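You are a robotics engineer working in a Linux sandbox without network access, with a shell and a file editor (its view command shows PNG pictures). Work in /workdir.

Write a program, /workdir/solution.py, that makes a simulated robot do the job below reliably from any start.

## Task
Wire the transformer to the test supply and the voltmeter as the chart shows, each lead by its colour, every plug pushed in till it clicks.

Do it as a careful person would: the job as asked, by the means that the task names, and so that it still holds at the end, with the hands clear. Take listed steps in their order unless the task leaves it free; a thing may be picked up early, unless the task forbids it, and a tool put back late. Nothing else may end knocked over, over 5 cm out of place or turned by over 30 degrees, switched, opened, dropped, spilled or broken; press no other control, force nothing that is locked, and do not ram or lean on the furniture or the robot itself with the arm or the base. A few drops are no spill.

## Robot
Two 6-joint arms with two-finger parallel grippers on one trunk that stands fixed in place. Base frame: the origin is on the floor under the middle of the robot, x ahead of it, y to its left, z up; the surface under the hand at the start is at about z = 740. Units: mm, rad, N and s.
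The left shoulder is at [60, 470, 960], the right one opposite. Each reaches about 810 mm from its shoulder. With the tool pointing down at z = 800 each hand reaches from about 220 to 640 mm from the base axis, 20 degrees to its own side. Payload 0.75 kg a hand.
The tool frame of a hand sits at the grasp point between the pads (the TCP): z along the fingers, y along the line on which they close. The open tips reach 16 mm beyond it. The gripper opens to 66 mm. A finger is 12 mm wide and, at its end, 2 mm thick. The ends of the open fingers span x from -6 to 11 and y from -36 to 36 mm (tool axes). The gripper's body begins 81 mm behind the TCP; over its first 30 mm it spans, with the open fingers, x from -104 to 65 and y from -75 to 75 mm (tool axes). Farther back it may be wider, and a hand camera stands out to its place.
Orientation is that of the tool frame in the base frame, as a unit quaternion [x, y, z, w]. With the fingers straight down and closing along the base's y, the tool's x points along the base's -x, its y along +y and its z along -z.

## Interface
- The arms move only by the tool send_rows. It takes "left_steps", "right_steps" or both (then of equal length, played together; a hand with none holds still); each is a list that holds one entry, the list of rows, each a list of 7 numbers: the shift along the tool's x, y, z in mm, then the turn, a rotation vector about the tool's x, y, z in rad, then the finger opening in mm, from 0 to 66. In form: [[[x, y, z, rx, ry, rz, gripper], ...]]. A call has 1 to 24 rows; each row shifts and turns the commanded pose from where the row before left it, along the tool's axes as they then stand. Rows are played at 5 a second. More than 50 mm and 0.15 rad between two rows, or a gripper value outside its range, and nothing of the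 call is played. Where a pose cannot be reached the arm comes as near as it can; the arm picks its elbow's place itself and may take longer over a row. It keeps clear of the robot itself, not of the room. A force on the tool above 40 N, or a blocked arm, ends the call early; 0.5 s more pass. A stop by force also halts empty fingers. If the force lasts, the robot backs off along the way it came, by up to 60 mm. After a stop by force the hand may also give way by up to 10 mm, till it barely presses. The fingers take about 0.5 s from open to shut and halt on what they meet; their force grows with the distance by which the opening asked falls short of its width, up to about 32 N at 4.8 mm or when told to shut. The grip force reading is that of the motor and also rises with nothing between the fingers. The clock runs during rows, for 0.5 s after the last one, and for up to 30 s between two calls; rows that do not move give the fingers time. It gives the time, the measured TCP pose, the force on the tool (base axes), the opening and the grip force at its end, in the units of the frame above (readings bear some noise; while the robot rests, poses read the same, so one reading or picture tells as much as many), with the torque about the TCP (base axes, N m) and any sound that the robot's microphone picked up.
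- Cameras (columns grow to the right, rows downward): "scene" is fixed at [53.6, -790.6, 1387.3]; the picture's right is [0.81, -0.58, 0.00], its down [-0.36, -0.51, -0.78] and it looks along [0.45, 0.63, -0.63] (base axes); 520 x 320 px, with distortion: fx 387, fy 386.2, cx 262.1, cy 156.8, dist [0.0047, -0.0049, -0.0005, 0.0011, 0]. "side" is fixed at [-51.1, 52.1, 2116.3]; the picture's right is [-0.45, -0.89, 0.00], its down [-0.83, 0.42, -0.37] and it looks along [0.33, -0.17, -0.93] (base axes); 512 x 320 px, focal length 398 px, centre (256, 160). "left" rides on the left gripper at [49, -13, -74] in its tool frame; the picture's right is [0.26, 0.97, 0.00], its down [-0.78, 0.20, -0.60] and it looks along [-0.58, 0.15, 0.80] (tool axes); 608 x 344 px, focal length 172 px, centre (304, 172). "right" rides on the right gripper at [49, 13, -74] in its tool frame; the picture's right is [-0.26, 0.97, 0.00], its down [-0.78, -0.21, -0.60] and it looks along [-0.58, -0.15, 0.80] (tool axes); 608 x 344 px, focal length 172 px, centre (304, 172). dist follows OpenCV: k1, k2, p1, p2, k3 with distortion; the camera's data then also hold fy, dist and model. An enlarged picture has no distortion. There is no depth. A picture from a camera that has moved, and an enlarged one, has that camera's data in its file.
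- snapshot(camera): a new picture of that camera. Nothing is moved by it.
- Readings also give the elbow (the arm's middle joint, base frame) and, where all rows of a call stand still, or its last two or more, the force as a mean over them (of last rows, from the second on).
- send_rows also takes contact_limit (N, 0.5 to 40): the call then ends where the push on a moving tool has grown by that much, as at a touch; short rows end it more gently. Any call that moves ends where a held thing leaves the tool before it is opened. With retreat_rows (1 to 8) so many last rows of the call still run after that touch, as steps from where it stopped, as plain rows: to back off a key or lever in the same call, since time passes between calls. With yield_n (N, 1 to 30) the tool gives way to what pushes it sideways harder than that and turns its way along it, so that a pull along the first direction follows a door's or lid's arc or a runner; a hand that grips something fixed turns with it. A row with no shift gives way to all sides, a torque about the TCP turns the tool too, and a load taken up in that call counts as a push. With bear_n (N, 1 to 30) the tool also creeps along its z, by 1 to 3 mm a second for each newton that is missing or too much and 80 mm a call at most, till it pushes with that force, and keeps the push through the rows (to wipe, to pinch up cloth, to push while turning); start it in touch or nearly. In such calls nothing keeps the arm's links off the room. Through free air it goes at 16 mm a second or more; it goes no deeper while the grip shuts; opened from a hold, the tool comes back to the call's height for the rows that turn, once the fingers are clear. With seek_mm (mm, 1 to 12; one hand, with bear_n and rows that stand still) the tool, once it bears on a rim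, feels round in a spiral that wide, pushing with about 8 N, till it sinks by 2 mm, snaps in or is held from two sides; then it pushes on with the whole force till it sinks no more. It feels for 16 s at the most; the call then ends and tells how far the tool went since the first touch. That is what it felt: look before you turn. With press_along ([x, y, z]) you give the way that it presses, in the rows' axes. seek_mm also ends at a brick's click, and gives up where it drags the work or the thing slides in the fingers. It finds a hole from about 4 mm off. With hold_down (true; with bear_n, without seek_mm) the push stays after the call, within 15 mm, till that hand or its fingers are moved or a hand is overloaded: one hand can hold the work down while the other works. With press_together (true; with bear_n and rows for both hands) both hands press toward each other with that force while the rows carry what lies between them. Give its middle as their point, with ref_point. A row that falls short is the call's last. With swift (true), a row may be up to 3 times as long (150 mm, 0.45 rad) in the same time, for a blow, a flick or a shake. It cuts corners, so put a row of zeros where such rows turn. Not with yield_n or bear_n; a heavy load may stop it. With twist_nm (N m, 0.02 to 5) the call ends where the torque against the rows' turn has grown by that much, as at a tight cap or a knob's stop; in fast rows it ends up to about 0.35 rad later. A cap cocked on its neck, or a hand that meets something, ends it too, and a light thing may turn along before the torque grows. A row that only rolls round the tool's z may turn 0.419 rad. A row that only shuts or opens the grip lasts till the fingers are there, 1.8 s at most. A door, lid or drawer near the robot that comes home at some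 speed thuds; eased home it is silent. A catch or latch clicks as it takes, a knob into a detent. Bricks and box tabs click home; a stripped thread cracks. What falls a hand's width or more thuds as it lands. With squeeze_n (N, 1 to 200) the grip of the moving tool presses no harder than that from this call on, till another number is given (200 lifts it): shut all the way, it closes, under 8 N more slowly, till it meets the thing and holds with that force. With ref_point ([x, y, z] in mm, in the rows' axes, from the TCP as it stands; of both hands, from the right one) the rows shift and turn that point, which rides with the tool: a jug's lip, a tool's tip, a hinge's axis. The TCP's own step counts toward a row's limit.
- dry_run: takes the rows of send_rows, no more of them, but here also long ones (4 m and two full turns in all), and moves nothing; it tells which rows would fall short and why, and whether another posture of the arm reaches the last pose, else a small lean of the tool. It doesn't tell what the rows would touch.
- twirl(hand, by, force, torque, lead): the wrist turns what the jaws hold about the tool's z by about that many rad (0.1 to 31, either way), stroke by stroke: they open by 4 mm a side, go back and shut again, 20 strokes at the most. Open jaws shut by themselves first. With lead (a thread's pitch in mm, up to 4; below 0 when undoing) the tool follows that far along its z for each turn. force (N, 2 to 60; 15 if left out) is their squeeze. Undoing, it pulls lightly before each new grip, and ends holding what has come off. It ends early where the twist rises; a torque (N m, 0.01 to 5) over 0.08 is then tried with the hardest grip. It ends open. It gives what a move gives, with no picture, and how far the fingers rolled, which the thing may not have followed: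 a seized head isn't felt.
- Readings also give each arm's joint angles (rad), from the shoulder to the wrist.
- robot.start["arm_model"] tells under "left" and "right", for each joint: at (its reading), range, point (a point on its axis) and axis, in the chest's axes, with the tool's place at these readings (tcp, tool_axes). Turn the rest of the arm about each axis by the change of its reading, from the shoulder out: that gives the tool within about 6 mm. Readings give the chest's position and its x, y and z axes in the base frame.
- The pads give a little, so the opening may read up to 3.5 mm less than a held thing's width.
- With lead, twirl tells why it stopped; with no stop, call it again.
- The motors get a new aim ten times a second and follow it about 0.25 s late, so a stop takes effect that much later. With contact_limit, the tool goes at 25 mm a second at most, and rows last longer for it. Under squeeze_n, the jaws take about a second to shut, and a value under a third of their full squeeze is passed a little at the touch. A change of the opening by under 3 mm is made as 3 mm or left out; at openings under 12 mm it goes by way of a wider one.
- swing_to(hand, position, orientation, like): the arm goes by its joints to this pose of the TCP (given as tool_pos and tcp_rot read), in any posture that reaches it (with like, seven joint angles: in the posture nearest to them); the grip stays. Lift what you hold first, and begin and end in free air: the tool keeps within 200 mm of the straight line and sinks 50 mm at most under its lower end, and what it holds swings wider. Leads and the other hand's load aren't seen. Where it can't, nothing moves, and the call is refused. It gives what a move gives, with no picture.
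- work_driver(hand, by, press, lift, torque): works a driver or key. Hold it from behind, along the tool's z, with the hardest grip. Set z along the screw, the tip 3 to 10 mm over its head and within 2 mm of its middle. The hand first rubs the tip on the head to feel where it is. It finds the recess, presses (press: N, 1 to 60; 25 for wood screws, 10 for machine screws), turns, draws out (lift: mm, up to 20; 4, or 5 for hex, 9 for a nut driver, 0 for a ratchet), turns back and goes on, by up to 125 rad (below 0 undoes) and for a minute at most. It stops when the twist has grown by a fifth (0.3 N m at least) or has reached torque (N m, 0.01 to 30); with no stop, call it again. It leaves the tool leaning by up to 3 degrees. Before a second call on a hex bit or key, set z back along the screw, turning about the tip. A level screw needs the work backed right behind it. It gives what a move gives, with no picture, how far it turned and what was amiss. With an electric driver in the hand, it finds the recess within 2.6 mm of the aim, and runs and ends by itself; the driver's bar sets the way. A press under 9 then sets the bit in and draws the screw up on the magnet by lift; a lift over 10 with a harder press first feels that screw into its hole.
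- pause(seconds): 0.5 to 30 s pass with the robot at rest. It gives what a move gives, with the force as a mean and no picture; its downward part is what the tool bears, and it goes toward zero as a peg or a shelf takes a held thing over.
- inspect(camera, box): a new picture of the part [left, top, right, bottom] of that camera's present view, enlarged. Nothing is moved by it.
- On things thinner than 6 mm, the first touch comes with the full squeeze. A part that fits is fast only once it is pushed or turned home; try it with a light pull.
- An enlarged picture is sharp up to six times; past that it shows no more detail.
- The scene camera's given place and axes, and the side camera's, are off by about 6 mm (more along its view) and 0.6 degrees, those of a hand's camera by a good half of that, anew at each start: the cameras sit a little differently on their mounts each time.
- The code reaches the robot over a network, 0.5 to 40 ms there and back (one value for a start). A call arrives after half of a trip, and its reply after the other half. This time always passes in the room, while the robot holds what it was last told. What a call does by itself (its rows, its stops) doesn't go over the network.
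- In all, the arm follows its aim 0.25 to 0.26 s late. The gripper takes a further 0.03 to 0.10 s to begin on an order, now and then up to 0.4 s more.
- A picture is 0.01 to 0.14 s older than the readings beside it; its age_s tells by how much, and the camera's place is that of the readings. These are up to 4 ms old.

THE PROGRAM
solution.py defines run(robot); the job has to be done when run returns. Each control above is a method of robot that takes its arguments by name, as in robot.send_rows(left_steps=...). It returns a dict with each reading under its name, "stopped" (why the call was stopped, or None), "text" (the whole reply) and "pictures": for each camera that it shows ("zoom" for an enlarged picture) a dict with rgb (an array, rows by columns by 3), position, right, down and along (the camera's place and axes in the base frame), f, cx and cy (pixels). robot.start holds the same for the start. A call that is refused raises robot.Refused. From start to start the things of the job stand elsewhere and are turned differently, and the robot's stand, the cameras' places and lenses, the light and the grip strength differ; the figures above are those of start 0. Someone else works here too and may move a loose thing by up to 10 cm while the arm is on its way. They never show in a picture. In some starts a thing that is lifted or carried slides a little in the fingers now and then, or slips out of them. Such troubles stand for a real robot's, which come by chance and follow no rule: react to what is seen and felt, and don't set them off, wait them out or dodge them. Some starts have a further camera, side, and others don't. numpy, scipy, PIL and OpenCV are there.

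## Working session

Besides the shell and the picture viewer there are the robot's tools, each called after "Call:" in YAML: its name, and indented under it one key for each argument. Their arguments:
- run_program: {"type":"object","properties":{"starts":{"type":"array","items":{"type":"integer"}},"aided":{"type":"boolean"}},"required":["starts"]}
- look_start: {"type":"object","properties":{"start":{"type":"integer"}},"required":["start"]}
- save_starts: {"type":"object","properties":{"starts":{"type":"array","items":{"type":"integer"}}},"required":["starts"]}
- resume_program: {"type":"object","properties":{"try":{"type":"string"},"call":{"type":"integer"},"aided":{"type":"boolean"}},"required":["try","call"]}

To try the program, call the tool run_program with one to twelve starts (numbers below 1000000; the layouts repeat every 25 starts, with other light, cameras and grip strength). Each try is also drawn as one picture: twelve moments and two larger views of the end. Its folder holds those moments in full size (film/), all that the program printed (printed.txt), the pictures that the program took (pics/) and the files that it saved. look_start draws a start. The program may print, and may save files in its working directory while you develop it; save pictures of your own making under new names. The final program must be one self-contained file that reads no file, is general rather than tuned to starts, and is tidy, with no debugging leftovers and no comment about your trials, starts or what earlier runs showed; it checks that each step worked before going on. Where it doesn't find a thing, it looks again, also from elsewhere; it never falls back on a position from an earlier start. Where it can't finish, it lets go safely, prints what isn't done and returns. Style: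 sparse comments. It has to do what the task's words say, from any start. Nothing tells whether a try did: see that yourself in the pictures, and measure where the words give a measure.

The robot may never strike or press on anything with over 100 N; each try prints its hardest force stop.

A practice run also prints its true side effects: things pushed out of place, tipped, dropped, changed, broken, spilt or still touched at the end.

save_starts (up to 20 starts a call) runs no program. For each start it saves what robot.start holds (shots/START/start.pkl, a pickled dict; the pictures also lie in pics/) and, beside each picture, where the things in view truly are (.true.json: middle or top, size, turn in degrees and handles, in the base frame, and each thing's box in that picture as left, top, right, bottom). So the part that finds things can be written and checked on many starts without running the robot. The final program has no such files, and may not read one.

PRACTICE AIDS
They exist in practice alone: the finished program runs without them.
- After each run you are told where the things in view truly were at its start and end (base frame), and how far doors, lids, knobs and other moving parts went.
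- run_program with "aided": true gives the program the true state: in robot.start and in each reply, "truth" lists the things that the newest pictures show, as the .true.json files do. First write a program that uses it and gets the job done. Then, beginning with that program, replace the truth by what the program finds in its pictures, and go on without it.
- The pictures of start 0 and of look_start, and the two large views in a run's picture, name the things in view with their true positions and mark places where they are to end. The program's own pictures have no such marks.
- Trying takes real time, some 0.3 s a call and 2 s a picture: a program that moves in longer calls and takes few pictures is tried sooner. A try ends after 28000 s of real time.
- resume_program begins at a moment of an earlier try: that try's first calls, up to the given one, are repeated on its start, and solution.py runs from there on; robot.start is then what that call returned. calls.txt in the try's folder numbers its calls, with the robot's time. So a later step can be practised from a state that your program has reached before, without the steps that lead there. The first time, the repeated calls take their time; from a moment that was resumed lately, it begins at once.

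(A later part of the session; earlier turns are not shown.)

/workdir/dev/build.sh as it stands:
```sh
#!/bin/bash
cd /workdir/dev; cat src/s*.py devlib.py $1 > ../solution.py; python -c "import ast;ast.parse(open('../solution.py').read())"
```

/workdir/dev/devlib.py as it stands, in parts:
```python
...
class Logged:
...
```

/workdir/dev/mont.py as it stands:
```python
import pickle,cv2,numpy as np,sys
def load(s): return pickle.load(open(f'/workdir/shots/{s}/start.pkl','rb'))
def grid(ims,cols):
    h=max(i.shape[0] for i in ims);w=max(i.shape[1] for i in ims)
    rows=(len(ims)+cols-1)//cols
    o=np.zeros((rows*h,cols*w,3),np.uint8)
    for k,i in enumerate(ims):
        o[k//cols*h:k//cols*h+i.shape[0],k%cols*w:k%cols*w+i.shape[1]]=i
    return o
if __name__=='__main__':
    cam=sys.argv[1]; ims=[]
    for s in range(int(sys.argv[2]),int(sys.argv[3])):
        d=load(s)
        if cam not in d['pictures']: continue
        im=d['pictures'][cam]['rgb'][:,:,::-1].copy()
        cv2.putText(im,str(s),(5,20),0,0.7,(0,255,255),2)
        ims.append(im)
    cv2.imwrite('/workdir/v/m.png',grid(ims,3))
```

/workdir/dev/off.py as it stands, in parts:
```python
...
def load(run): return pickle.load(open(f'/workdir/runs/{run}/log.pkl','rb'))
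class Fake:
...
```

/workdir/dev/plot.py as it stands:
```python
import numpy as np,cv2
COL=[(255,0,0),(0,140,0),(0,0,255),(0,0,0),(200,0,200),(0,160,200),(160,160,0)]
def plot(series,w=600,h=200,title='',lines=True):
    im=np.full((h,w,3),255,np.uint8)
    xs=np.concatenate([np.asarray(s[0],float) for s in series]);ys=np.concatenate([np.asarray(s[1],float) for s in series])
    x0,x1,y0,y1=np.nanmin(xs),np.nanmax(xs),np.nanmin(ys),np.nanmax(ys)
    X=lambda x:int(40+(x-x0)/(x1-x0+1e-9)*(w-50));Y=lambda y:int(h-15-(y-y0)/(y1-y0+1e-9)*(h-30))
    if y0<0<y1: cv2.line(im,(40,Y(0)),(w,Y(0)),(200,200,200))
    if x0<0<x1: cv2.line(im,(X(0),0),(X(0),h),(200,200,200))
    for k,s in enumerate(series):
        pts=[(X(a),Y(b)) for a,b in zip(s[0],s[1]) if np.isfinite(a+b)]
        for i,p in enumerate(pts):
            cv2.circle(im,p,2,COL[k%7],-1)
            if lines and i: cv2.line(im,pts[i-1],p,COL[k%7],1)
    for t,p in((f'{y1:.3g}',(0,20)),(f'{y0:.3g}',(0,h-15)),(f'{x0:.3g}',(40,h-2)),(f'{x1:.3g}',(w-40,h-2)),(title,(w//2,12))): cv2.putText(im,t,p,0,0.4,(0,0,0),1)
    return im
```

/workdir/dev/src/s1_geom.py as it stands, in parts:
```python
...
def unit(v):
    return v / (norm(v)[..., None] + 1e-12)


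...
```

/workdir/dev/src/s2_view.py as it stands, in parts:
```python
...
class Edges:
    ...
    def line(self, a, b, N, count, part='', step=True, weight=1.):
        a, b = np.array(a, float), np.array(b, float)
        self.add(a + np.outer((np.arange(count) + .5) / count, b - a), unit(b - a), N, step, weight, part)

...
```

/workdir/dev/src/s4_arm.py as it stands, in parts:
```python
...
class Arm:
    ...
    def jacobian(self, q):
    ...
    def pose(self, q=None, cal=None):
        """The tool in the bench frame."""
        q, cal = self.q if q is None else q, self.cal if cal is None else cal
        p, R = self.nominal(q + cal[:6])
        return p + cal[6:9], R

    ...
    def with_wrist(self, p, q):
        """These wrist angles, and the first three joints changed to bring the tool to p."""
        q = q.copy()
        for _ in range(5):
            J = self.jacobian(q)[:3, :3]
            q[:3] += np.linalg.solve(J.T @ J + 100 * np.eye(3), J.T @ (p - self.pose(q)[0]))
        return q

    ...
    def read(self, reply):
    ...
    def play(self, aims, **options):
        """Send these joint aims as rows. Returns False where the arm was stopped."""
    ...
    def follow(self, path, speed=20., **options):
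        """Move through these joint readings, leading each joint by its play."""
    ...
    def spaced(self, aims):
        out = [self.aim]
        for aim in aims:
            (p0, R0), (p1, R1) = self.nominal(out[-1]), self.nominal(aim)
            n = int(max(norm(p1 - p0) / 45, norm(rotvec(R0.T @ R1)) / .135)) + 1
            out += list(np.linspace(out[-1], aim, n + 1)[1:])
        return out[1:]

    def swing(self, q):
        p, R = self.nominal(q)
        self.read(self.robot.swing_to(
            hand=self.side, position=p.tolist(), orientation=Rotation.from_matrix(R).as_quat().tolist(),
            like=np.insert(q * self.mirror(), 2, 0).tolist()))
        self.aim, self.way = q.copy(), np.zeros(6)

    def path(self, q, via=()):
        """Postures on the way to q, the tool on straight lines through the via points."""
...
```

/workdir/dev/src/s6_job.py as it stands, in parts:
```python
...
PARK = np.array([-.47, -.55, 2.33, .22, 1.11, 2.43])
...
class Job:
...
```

View /workdir/v/m.png

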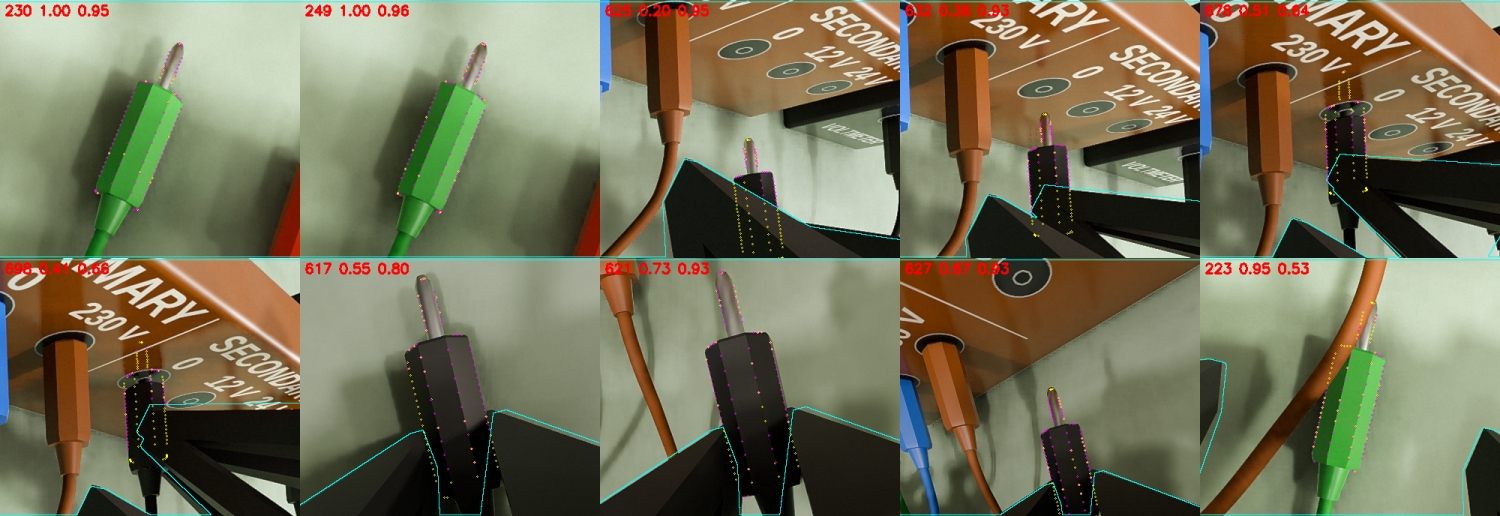

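```bash
cd /workdir/dev; cat > c9.py <<'E'
exec(open('off.py').read())
D=[]
for run in('011_start3','013_start3'):
    L=load(run);a=Arm(Fake(L),'left')
    for i,(n,kw,r) in enumerate(L):
        if n=='push':
            r=L[i-1][2];h='left' if 'left_steps' in L[i-1][1] else 'right'
            if r['stopped']: continue
            w=np.r_[r[h+'_force'],r[h+'_moment']];J=a.jacobian(kw['q']);J[:3]/=1000
            D.append((-J.T@w,np.linalg.solve(J,np.r_[0,0,0,w[3:]]),kw['aim']-kw['q'],J[2],h=='left',w))
t,m,l,g,left,w=map(np.array,zip(*D));print(len(t),w[:,3:].mean(0),w[:,3:].std(0))
for j in range(6):
    A=np.c_[l[:,j],m[:,j],left,~left];c=np.linalg.lstsq(A,t[:,j],rcond=None)[0]
    B=np.c_[t[:,j],m[:,j],left,~left];d=np.linalg.lstsq(B,l[:,j],rcond=None)[0]
    print(j,'K %.0f c %.2f'%tuple(c[:2]),c[2:],'res %.2f/%.2f'%((t[:,j]-A@c).std(),t[:,j].std()),'| inv K %.0f c %.2f sag'%(1/d[0],-d[1]/d[0]),d[2:]*1000,'res %.1f/%.1f'%(1000*(l[:,j]-B@d).std(),1000*l[:,j].std()))
E
python c9.py
```

```text
243 [-0.    0.12 -0.  ] [0.25 0.27 0.16]
0 K 164 c -4.02 [-0.69  0.6 ] res 0.64/4.20 | inv K 171 c -4.36 sag [ 4.75 -4.62] res 3.8/28.5
1 K 51 c 4.74 [-0.71  0.13] res 1.02/1.31 | inv K 220 c 8.55 sag [-2.84 -7.36] res 9.7/11.4
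2 K 99 c -2.51 [-4.32 -3.29] res 1.87/2.38 | inv K 616 c 0.66 sag [-6.64 -5.94] res 7.6/8.6
3 K 22 c -0.25 [ 0.69 -0.75] res 0.40/1.08 | inv K 94 c 0.49 sag [-3.45  0.7 ] res 8.9/14.6
4 K 82 c 1.54 [-2.06 -2.3 ] res 1.13/1.33 | inv K 445 c 4.86 sag [0.36 4.39] res 5.9/8.7
5 K 3 c 0.01 [ 0. -0.] res 0.09/0.10 | inv K 45 c 0.14 sag [ 2.44 -3.73] res 7.2/8.1
```

```bash
cd /workdir/dev; cat > exp7.py <<'E'
def main(robot):
    j=Job(robot);a=j.arms[0]
    for b in j.arms: b.swing(PARK*[b.sign,1,1,b.sign,1,b.sign])
    a.cal[:9]=np.r_[np.radians([-0.58,0.28,-0.23,1.8,0.94,2.98]),-518.67,-48.38,-741.11];a.grip=0
    for w in((0,.8,2.6),(1.5,.45,1.2),(0,-.6,2.6)):
        q=a.with_wrist(np.array([40,320,230.]),np.r_[-.3,.4,1.6,w]);a.follow(a.path(q))
        q=a.with_wrist(np.array([40,305,108.]),q);a.follow(a.path(q));print('q',a.q,a.pose()[1][:,2]);J=a.jacobian(a.q)
        t=unit(J[:3,0]);print('lever t',t@J[:3],'r',np.cross(t,Z)@J[:3],'z',J[2])
        q0=a.q.copy();a0=a.aim.copy()
        for m in range(12):
            a.play([a0-[.013*(m+1),0,0,0,0,0]]);print(m,((a.q-q0)*1000).round().astype(int),'lead0 %.0f'%((a.aim-a.q)[0]*1000),a.force)
            if (a.q-a.aim)[0]>.07: break
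        a.play(a.spaced([a0]));a.line(a.pose()[0]+[0,20,100])
def run(robot):
    r=Logged(robot);main(r);print('\n'*3000)
E
./build.sh exp7.py
```

```text
(no output)
```

Call:
run_program:
  starts: [3]
  aided: true

```text
start 3: the program ran to its end; ended at 47 s after 36 calls; force stops 0; side effects: none; picture: runs/014_start3/film.png
truly, at the start (base frame, mm): brown lead middle [275.0, 200.0, 743.0]; brown plug middle [382.0, 232.0, 746.0], turned -92.0 degrees; brown plug middle [380.0, 160.0, 746.0], turned -92.0 degrees; blue lead middle [285.0, 336.0, 743.0]; blue plug middle [397.0, 344.0, 746.0], turned -105.0 degrees; blue plug middle [379.0, 274.0, 746.0], turned -105.0 degrees; green lead middle [332.0, 55.0, 743.0]; green plug middle [443.0, 72.0, 746.0], turned -100.0 degrees; green plug middle [431.0, 2.0, 746.0], turned -100.0 degrees; black lead middle [362.0, -200.0, 743.0]; black plug middle [472.0, -178.0, 746.0], turned -97.0 degrees; black plug middle [462.0, -249.0, 746.0], turned -97.0 degrees; red lead middle [315.0, -75.0, 743.0]; red plug middle [423.0, -48.0, 746.0], turned -95.0 degrees; red plug middle [418.0, -120.0, 746.0], turned -95.0 degrees; rewound transformer middle [587.0, 50.0, 792.0], turned -90.0 degrees
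truly, at the end (base frame, mm): brown lead middle [275.0, 200.0, 743.0]; brown plug middle [382.0, 232.0, 746.0], turned -92.0 degrees; brown plug middle [380.0, 160.0, 746.0], turned -92.0 degrees; blue lead middle [285.0, 336.0, 743.0]; blue plug middle [397.0, 344.0, 746.0], turned -105.0 degrees; blue plug middle [379.0, 274.0, 746.0], turned -105.0 degrees; green lead middle [332.0, 55.0, 743.0]; green plug middle [443.0, 72.0, 746.0], turned -100.0 degrees; green plug middle [431.0, 2.0, 746.0], turned -100.0 degrees; black lead middle [362.0, -200.0, 743.0]; black plug middle [472.0, -178.0, 746.0], turned -97.0 degrees; black plug middle [462.0, -249.0, 746.0], turned -97.0 degrees; red lead middle [315.0, -75.0, 743.0]; red plug middle [423.0, -48.0, 746.0], turned -95.0 degrees; red plug middle [418.0, -120.0, 746.0], turned -95.0 degrees; wiring chart middle [803.0, 157.0, 933.0], turned -100.0 degrees
```

```bash
cd /workdir; grep -v '^$' runs/014_start3/printed.txt | cut -c1-150
```

```text
q [-0.23  0.52  1.57  0.    0.79  2.6 ] [ 0.24 -0.03 -0.97]
lever t [512.52   0.06   0.17 141.47   0.36  -0.  ] r [   0.   -110.59 -341.87    0.2  -192.8    -0.  ] z [  -0.   -512.52 -312.37    0.23  -52.03   -
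0 [-12   7 -14   1  13  -2] lead0 -4 [-17.    4.4  -1.1]
1 [-18   6 -11   2   5   2] lead0 -11 [-2.7  4.   5.5]
2 [-20   6 -12  11   6  -3] lead0 -21 [-3.5  8.5  5. ]
3 [-21   6 -11  14   5  -1] lead0 -33 [-6.9 12.8  2.5]
4 [-23   6 -12  20   5  -1] lead0 -44 [ 2.5 13.6  3.8]
5 [-25   6 -12  26   5   2] lead0 -56 [10.  15.8  8. ]
6 [-27   6 -12  32   5   1] lead0 -67 [-3.6 21.4  3.9]
7 [-28   6 -13  34   6   1] lead0 -79 [-6.3 26.1  3.4]
q [-0.4   0.44  1.96  1.53  0.45  1.17] [ 0.73  0.17 -0.66]
lever t [512.43  17.98  59.42  -7.13 188.22   0.  ] r [   0.   -105.59 -348.9    62.68  -32.87   -0.  ] z [  -0.   -505.16 -324.54   58.6    58.06    
0 [  0   1  -4 -13   2  18] lead0 -17 [-15.2  11.9  12.7]
1 [ -2   1  -5 -11   3  21] lead0 -28 [-7.8 10.6  9.5]
2 [-4  2 -5 -8  9 19] lead0 -39 [-3.7 15.6  8.5]
3 [-7  3 -6 -5 12 16] lead0 -49 [-3.8 18.1  9.6]
4 [-9  2 -6 -1 15 16] lead0 -60 [ 2.8 17.9 11. ]
5 [-13   3  -6  15  17   6] lead0 -69 [ 6.2 20.7 11.6]
6 [-15   3  -6  15  21   3] lead0 -80 [ 6.8 23.7  7.8]
q [-0.22  0.46  2.17 -0.01 -0.61  2.6 ] [ 0.87 -0.21 -0.45]
lever t [ 513.97    0.2     0.67 -114.08   -1.25    0.  ] r [   0.   -105.1  -347.65    0.64  -86.51   -0.  ] z [  -0.   -513.97 -327.65    0.49 -179.
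0 [-15   0  -1 -22   2  16] lead0 2 [-9.9  4.4  4.8]
1 [-15   1  -2 -21   0  14] lead0 -11 [-10.6   8.6   7.9]
2 [-16   0  -4 -22   5  13] lead0 -23 [-17.3  15.1   7.9]
3 [-18   0  -4 -20  -2  10] lead0 -35 [-9.8 15.   9.3]
4 [-17   1  -5 -13  -3   1] lead0 -49 [-12.4  20.3  10. ]
5 [-21   1  -5 -32  -2   9] lead0 -57 [-8.4 23.2  9.1]
6 [-21   0  -5 -32  -2  14] lead0 -70 [-9.4 26.2  9.4]
```

```bash
cd /workdir/dev; ls; ls src; wc -l src/*; cat build.sh; cat devlib.py; cat sub.py; cat p.sh
```

```text
G.pkl
a1.py
a10.py
a11.py
a2.py
a3.py
a4.py
a5.py
a6.py
a7.py
a8.py
a9.py
b1.py
b2.py
b3.py
b4.py
base.py
build.sh
c1.py
c2.py
c3.py
c4.py
c5.py
c6.py
c7.py
c8.py
c9.py
devlib.py
exp1.py
exp2.py
exp3.py
exp4.py
exp5.py
exp6.py
exp7.py
f1.py
fits.pkl
g.py
mont.py
off.py
p.sh
plot.py
src
sub.py
vis0.py
s1_geom.py
s2_view.py
s3_plug.py
s4_arm.py
s5_plan.py
s6_job.py
   82 src/s1_geom.py
  242 src/s2_view.py
  218 src/s3_plug.py
  280 src/s4_arm.py
  116 src/s5_plan.py
  519 src/s6_job.py
 1457 total
#!/bin/bash
cd /workdir/dev; cat src/s*.py devlib.py $1 > ../solution.py; python -c "import ast;ast.parse(open('../solution.py').read())"
import pickle,time
np.set_printoptions(precision=2,suppress=True,linewidth=220)
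class Logged:
    def __init__(s,robot):
        s.robot=robot;s.start=robot.start;s.Refused=robot.Refused;s.log=[('start',{},dict(robot.start))];s.truth=robot.start.get('truth')
    def __getattr__(s,name):
        def call(**kw):
            r=getattr(s.robot,name)(**kw);s.log.append((name,kw,dict(r)))
            if r.get('truth'): s.truth=r['truth']
            if r.get('stopped'): print('  STOP',len(s.log)-1,r['stopped'][:200])
            elif 'as far as' in r.get('text',''): print('  SHORT',len(s.log)-1,r['text'][:300])
            return r
        return call
    def error(s,plug):
        T=s.truth
        if not T: return ''
        tr=[t for t in (s.start.get('truth') or [])+T if 'transf' in t['name']]
        c=[t for t in T if t['name']==plug.colour+' plug']
        if not tr or not c: return ''
        o=np.array(tr[-1]['centre'])+[-68,-3.5,0];o[2]=740
        t=min(c,key=lambda t:norm(np.array(t['centre'])-o-plug.at(-13)))
        return 'E%s y%.0f p%.0f/%.0f'%((plug.at(-13.2)-np.array(t['centre'])+o).round(1),np.degrees(wrap(np.radians(plug.yaw-t['yaw']-90))),np.degrees(np.arcsin(plug.axis[2])),90-t['tilt'])
    def note(s,kind,**kw): s.log.append((kind,kw,None))
    def save(s): pickle.dump(s.log,open('log.pkl','wb'))
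def run(robot):
    import traceback
    r=Logged(robot)
    try: Job(r).work()
    except Exception: print(traceback.format_exc()[-1500:])
    r.save();print('\n'*3000)
def sub(f,*pairs):
    f='/workdir/dev/src/'+[g for g in __import__('os').listdir('/workdir/dev/src') if g.startswith(f)][0] if '/' not in f and '.' not in f else f
    s=open(f).read()
    for a,b in zip(pairs[::2],pairs[1::2]):
        assert s.count(a)>=1,(f,a)
        s=s.replace(a,b)
    open(f,'w').write(s)
def between(f,a,b,new):
    f='/workdir/dev/src/'+[g for g in __import__('os').listdir('/workdir/dev/src') if g.startswith(f)][0]
    s=open(f).read();i=s.index(a);j=s.index(b,i) if b else len(s)
    open(f,'w').write(s[:i]+new+s[j:])
#!/bin/bash
# p.sh run [pattern to drop]
grep -v '^$' /workdir/runs/$1/printed.txt | grep -v "${2:-  see\|  near\|  held\|  down\|  sight}" | sed 's/ (the readings.*//; s/the force on the tool passed its limit//' | cut -c1-${3:-330}
```

```bash
cd /workdir/dev; cat src/s1_geom.py src/s4_arm.py
```

```text
"""Wire the transformer to the test supply and the voltmeter.

Work is done in the bench frame: the origin lies on the table under the middle of the
transformer's panel, x runs into the panels, y to the left, z up.
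"""
import itertools

import cv2
import numpy as np
from scipy.ndimage import gaussian_filter1d
from scipy.spatial.transform import Rotation

CHART = {
    'brown': ('supply L', 'primary 230 V'),
    'blue': ('supply N', 'primary 0'),
    'green': ('supply earth', 'transformer earth'),
    'black': ('voltmeter COM', 'secondary 0'),
    'red': ('voltmeter V', 'secondary 24 V'),
}

# Instrument fronts: socket -> (instrument, y)
SOCKETS = {
    'supply L': ('supply', 255.8), 'supply N': ('supply', 217.8), 'supply earth': ('supply', 179.9),
    'transformer earth': ('transformer', 95.), 'primary 0': ('transformer', 59.),
    'primary 230 V': ('transformer', 23.), 'secondary 0': ('transformer', -23.),
    'secondary 12 V': ('transformer', -59.), 'secondary 24 V': ('transformer', -95.),
    'voltmeter COM': ('voltmeter', -182.), 'voltmeter V': ('voltmeter', -222.),
}
SOCKET_Z = 48.
TABLE_Z = 740.

# Plug, along its axis from the front of its body
PIN, BODY, CONE, FLAT = 13.3, 30., 9.3, 6.47

X, Y, Z = np.eye(3)
rng = np.random.default_rng(0)


def rx(a):
    c, s = np.cos(a), np.sin(a)
    return np.array([[1, 0, 0], [0, c, -s], [0, s, c]])


def ry(a):
    c, s = np.cos(a), np.sin(a)
    return np.array([[c, 0, s], [0, 1, 0], [-s, 0, c]])


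def rz(a):
    c, s = np.cos(a), np.sin(a)
    return np.array([[c, -s, 0], [s, c, 0], [0, 0, 1]])


def rot(v):
    return Rotation.from_rotvec(v).as_matrix()


def rotvec(R):
    return Rotation.from_matrix(R).as_rotvec()


def norm(v):
    return np.linalg.norm(v, axis=-1)


def unit(v):
    return v / (norm(v)[..., None] + 1e-12)


def ramp(x, lo, hi):
    return np.clip((x - lo) / (hi - lo), 0, 1)


def wrap(a):
    return (a + np.pi) % (2 * np.pi) - np.pi


def hand_axes(tilt, yaw=0., roll=0.):
    """Fingers down and leaning forward by tilt, the camera in front (degrees)."""
    tilt, yaw, roll = np.radians([tilt, yaw, roll])
    return rz(yaw) @ rx(roll) @ ry(np.pi - tilt) @ rz(np.pi)


# ---------------------------------------------------------------- arms

UPPER_ARM, FOREARM, HAND = np.array([59.55, 0, 300]), 300., 199.7
LOW = np.array([-3.054, -1.815, .035, -3.054, -1.833, -3.054])
HIGH = np.array([3.054, 1.222, 3.107, 3.054, 2.199, 3.054])
# A joint's aim leads it by SAG, and by PLAY in the way that it moves.
SAG = np.array([0, -18, -4, 0, 0, 0]) * 1e-3
PLAY = np.array([4, 18, 9, 3, 6, 3]) * 1e-3
STIFFNESS = np.array([160, 150, 500, 100, 100, 100]) * 1e3
# Spread of: joint zeros, the bench's place, the camera's turn and shift on its mount
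CAL_SIGMA = np.r_[np.radians([1.5, .7, .7, 3.5, 2, 3.5]), 50, 90, 4, np.radians([.35] * 3), 3, 3, 3]
POSE_SIGMA = np.r_[np.radians([.12] * 3), .4, .4, .4]


class Arm:
    def __init__(self, robot, side):
        self.robot, self.side = robot, side
        self.sign = 1 if side == 'left' else -1
        start = robot.start
        self.shoulder = np.round(np.array(start['arm_model'][side]['point'][1]) + start['chest position'])
        self.clicked = False
        self.read(start)
        self.way, self.sag = np.zeros(6), SAG.copy()
        self.aim, self.grip = self.q.copy(), 66.
        p, R = self.nominal(self.q)
        picture = start['pictures'][side]
        u, _, vt = np.linalg.svd(np.array([picture['right'], picture['down'], picture['along']]).T)
        self.mount = R.T @ (picture['position'] - p), R.T @ u @ vt
        self.lens = picture['f'], np.array([picture['cx'], picture['cy']])
        self.prior = np.zeros(15)
        self.prior[6:9] = -510, 0, -TABLE_Z
        self.cal, self.cov = self.prior.copy(), np.diag(CAL_SIGMA ** 2)
        self.mount_info, self.mount_seen = np.zeros((6, 6)), np.zeros(6)
        self.sightings = []

    # kinematics

    def nominal(self, q):
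        R1 = rz(q[0]) @ ry(q[1])
        R2 = R1 @ ry(q[2])
        R = R2 @ rz(q[3]) @ ry(q[4]) @ rz(q[5])
        return self.shoulder + R1 @ UPPER_ARM + FOREARM * R2[:, 2] + HAND * R[:, 2], R

    def jacobian(self, q):
        R1 = rz(q[0]) @ ry(q[1])
        R2 = R1 @ ry(q[2])
        R3 = R2 @ rz(q[3])
        elbow = self.shoulder + R1 @ UPPER_ARM
        wrist = elbow + FOREARM * R2[:, 2]
        z = (R3 @ ry(q[4]))[:, 2]
        axes = np.array([Z, R1[:, 1], R1[:, 1], R2[:, 2], R3[:, 1], z])
        points = np.array([self.shoulder, self.shoulder, elbow, wrist, wrist, wrist])
        return np.r_[np.cross(axes, wrist + HAND * z - points).T, axes.T]

    def pose(self, q=None, cal=None):
        """The tool in the bench frame."""
        q, cal = self.q if q is None else q, self.cal if cal is None else cal
        p, R = self.nominal(q + cal[:6])
        return p + cal[6:9], R

    def camera(self, q=None, cal=None):
        cal = self.cal if cal is None else cal
        p, R = self.pose(q, cal)
        return p + R @ (self.mount[0] + cal[12:]), R @ rot(cal[9:12]) @ self.mount[1]

    def solutions(self, p, R):
        """Joint readings, within their ranges or not, that put the tool at this bench pose."""
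        w = p - self.cal[6:9] - HAND * R[:, 2] - self.shoulder
        upper, offset = norm(UPPER_ARM), np.arctan2(UPPER_ARM[0], UPPER_ARM[2])
        c = (w @ w - upper ** 2 - FOREARM ** 2) / (2 * upper * FOREARM)
        if abs(c) > 1:
            return []
        waist, bend = np.arctan2(w[1], w[0]), np.arccos(c)
        lean = np.arctan2(np.hypot(w[0], w[1]), w[2]) - np.arctan2(FOREARM * np.sin(bend), upper + FOREARM * c)
        M = (rz(waist) @ ry(lean + bend)).T @ R
        pitch = np.arccos(np.clip(M[2, 2], -1, 1))
        return [wrap(np.array([waist, lean - offset, bend + offset, np.arctan2(s * M[1, 2], s * M[0, 2]), s * pitch,
                               np.arctan2(s * M[2, 1], -s * M[2, 0])]) - self.cal[:6]) for s in (1, -1)]

    def nearest(self, p, R, like=None):
        like = self.q if like is None else like
        return min(self.solutions(p, R), key=lambda q: abs(q - like).sum(), default=None)

    def with_wrist(self, p, q):
        """These wrist angles, and the first three joints changed to bring the tool to p."""
        q = q.copy()
        for _ in range(5):
            J = self.jacobian(q)[:3, :3]
            q[:3] += np.linalg.solve(J.T @ J + 100 * np.eye(3), J.T @ (p - self.pose(q)[0]))
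        return q

    # readings and moves

    def read(self, reply):
        self.reply = reply
        self.clicked |= 'snap' in str(reply.get('heard'))
        get = lambda key: np.array(reply[f'{self.side}_{key}'])
        q = np.delete(get('joint angles'), 2) * self.mirror()
        p, R = get('tool_pos'), Rotation.from_quat(get('tcp_rot')).as_matrix()
        weight = np.array([10] * 3 + [1200] * 3)
        p0, R0 = self.nominal(q)
        J = self.jacobian(q) * weight[:, None]
        q = q + np.linalg.solve(J.T @ J + 1e5 * np.eye(6), J.T @ (np.r_[p - p0, rotvec(R @ R0.T)] * weight))
        self.q, self.gap, self.force = q, float(get('finger_gap')), get('force')

    def mirror(self):
        return np.array([-self.sign, 1, 1, -self.sign, 1, -self.sign])

    def play(self, aims, **options):
        """Send these joint aims as rows. Returns False where the arm was stopped."""
        for first in range(0, len(aims), 24):
            part, rows = aims[first:first + 24], []
            p0, R0 = self.nominal(self.aim)
            for aim in part:
                p, R = self.nominal(aim)
                rows.append([*map(float, R0.T @ (p - p0)), *map(float, rotvec(R0.T @ R)), float(self.grip)])
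                p0, R0 = p, R
            self.read(self.robot.send_rows(**{self.side + '_steps': [rows]}, **options))
            if self.reply['stopped'] or 'as far as the arm can' in self.reply['text']:
                self.aim, self.way = self.q.copy(), np.zeros(6)
                return False
            self.aim = part[-1]
        return True

    def follow(self, path, speed=20., **options):
        """Move through these joint readings, leading each joint by its play."""
        path = np.array([self.q, *path])
        poses = [self.nominal(q) for q in path]
        cost = [max(norm(b[0] - a[0]) / speed, norm(rotvec(a[1].T @ b[1])) / .09, abs(dq).max() / .15, 1e-6)
                for a, b, dq in zip(poses, poses[1:], np.diff(path, axis=0))]
        total = np.r_[0, np.cumsum(cost)]
        n = int(np.ceil(total[-1]))
        marks = np.r_[(np.arange(n) + .5) / n, 1] * total[-1] if n > 1 else total[-1:]
        qs = np.array([np.interp(marks, total, column) for column in path.T]).T
        aims, lead, way, last = [], self.aim - self.q, self.way.copy(), self.q.copy()
        for q in qs:
            moves = abs(q - last) > .0012
            turned = moves & (np.sign(q - last) != way)
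            way, last = np.where(turned, np.sign(q - last), way), np.where(moves, q, last)
            lead = np.where(turned | (abs(q - self.q) > .15), self.sag + way * PLAY, lead)
            aims.append(np.clip(q + lead, LOW + .004, HIGH - .004))
        self.way = way
        if not self.play(self.spaced(aims), **options):
            return False
        moved = way * (self.q - qs[max(0, len(qs) - 4)] if len(qs) > 3 else self.q - path[0]) > .012
        if not options and abs(self.aim - self.q).max() < .07:
            self.sag[1:3] += (.4 * moved * (self.aim - self.q - way * PLAY - self.sag))[1:3]
        return True

    def spaced(self, aims):
        out = [self.aim]
        for aim in aims:
            (p0, R0), (p1, R1) = self.nominal(out[-1]), self.nominal(aim)
            n = int(max(norm(p1 - p0) / 45, norm(rotvec(R0.T @ R1)) / .135)) + 1
            out += list(np.linspace(out[-1], aim, n + 1)[1:])
        return out[1:]

    def swing(self, q):
        p, R = self.nominal(q)
        self.read(self.robot.swing_to(
            hand=self.side, position=p.tolist(), orientation=Rotation.from_matrix(R).as_quat().tolist(),
            like=np.insert(q * self.mirror(), 2, 0).tolist()))
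        self.aim, self.way = q.copy(), np.zeros(6)

    def path(self, q, via=()):
        """Postures on the way to q, the tool on straight lines through the via points."""
        points = np.array([self.pose()[0], *via, self.pose(q)[0]])
        total = np.r_[0, np.cumsum(norm(np.diff(points, axis=0)) + 1e-3)]
        shares = np.union1d(np.linspace(0, 1, 17)[1:], total[1:] / total[-1])
        path = [self.with_wrist(np.array([np.interp(u * total[-1], total, c) for c in points.T]),
                                self.q + u * (q - self.q)) for u in shares]
        return path[:-1] + [q]

    def line(self, p, R=None, speed=15., **options):
        """A straight move of the tool."""
        p0, R0 = self.pose()
        turn = np.zeros(3) if R is None else rotvec(R @ R0.T)
        n = int(max(norm(p - p0) / 12, norm(turn) / .08)) + 1
        path = [self.q]
        for u in np.arange(1, n + 1) / n:
            q = self.nearest(p0 + u * (p - p0), rot(u * turn) @ R0, path[-1])
            if q is None:
                return False
            path.append(q)
        return self.follow(path[1:], speed, **options)

    def leading(self, way):
        """The joints' leads that just keep the tool moving this way."""
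        rates = np.linalg.lstsq(self.jacobian(self.q), np.r_[way, 0, 0, 0], rcond=None)[0]
        turned = (abs(rates) > 6e-4) & (np.sign(rates) != self.way)
        self.way = np.where(turned, np.sign(rates), self.way)
        return np.where(turned, self.sag + self.way * PLAY, self.aim - self.q)

    def relax(self):
        self.way = np.zeros(6)
        return self.play([self.q + self.sag])

    def fingers(self, opening):
        self.grip = opening
        return self.play([self.aim] * 3)

    # pictures and calibration

    def look(self, at=None, width=200):
        """A picture, enlarged round a bench point if one is given."""
        t, R = self.camera()
        if at is None:
            picture = self.robot.snapshot(camera=self.side)['pictures'][self.side]
        else:
            f, c = self.lens
            d = (at - t) @ R
            half = width / 2 * c / c[0]
            middle = np.clip(c + f * d[:2] / max(d[2], 1), half, 2 * c - half)
            box = [int(round(v)) for v in (*(middle - half), *(middle + half))]
            picture = self.robot.inspect(camera=self.side, box=box)['pictures']['zoom']
        view = View(picture, t, R)
        view.open = view.mask.copy()
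        p, R = self.pose()
        for side in (-1, 1):
            for piece in (FINGER_TIP, FINGER_ROOT):
                view.hide(p + finger(piece, self.gap, side) @ R.T, .004 if self.mount_info.any() else .05)
        view.hide(p + np.array([[x, y, -62] for x in (-14, 25) for y in (-85, 85)]) @ R.T)
        return view

    def check_fingers(self, view):
        """Find the camera's place on its mount from the open fingers' edges."""
        edges, pose, mask = finger_edges(self.gap), (view.t, view.R), view.mask
        view.t, view.R, view.mask = *self.mount, view.open
        edges.slide(view, 14)
        ok, seen, H = edges.fit(view, np.diag(CAL_SIGMA[9:] ** 2), (8, 6, 4, 3, 2))
        if ok.sum() > .8 * len(ok):
            x = np.r_[rotvec(view.R @ self.mount[1].T), view.t - self.mount[0]]
            self.mount_seen, self.mount_info = x, np.linalg.inv(
                np.linalg.inv(H + np.diag(CAL_SIGMA[9:] ** -2.) / 9) + np.diag([1e-6] * 3 + [.1] * 3))
            self.calibrate()
        (view.t, view.R), view.mask = pose, mask

    def camera_slopes(self, q):
        t, R = self.camera(q)
        steps = np.diag(CAL_SIGMA * 1e-3)
        moved = [self.camera(q, self.cal + step) for step in steps]
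        turns = rotvec(np.array([m[1] for m in moved]) @ R.T)
        return t, R, (np.c_[turns, np.array([m[0] for m in moved]) - t] / steps.sum(1)[:, None]).T

    def calibrate(self):
        for _ in range(3 if len(self.sightings) < 6 else 1):
            H = np.diag(CAL_SIGMA ** -2.)
            g = H @ (self.prior - self.cal)
            H[9:, 9:] += self.mount_info
            g[9:] += self.mount_info @ (self.mount_seen - self.cal[9:])
            for q, t_seen, R_seen, info in self.sightings:
                t, R, J = self.camera_slopes(q)
                r = np.r_[rotvec(R_seen @ R.T), t_seen - t]
                w = 1 / (1 + r @ info @ r / 25) if len(self.sightings) > 5 else 1
                H += w * J.T @ info @ J
                g += w * J.T @ info @ r
            self.cov = np.linalg.inv(H)
            self.cal = self.cal + self.cov @ g

    def sight_panels(self, view):
        """Fit the instruments' fronts in the view and learn from it. Returns whether they fit."""
        t, R, J = self.camera_slopes(self.q)
        cov = 2 * J @ self.cov @ J.T + np.diag(4 * POSE_SIGMA ** 2)
        doubt = np.sqrt(np.trace(cov[:3, :3]) + np.trace(cov[3:, 3:]) / (t[0] ** 2 + t[2] ** 2))
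        for attempt in range(4 if doubt > .04 else 1):
            view.t, view.R = t, R
            if doubt > .04 and match_sketch(view, cov) < .5:
                continue
            PANEL.slide(view, min(.035, 1.5 * doubt) * view.f)
            ok, seen, H = PANEL.fit(view, cov, (6, 5, 4, 3, 2.5, 2) if doubt > .015 else (4, 3, 2))
            view.fit = ok.sum(), seen.sum(), doubt  # DEV
            if ok.sum() > max(70, (.66 if doubt > .015 else .5) * seen.sum()):
                info = np.linalg.inv(np.linalg.inv(H + np.linalg.inv(cov) / 100) + np.diag(POSE_SIGMA ** 2))
                self.sightings.append((self.q.copy(), view.t, view.R, info))
                self.calibrate()
                return True
        view.t, view.R = t, R
        return False
```

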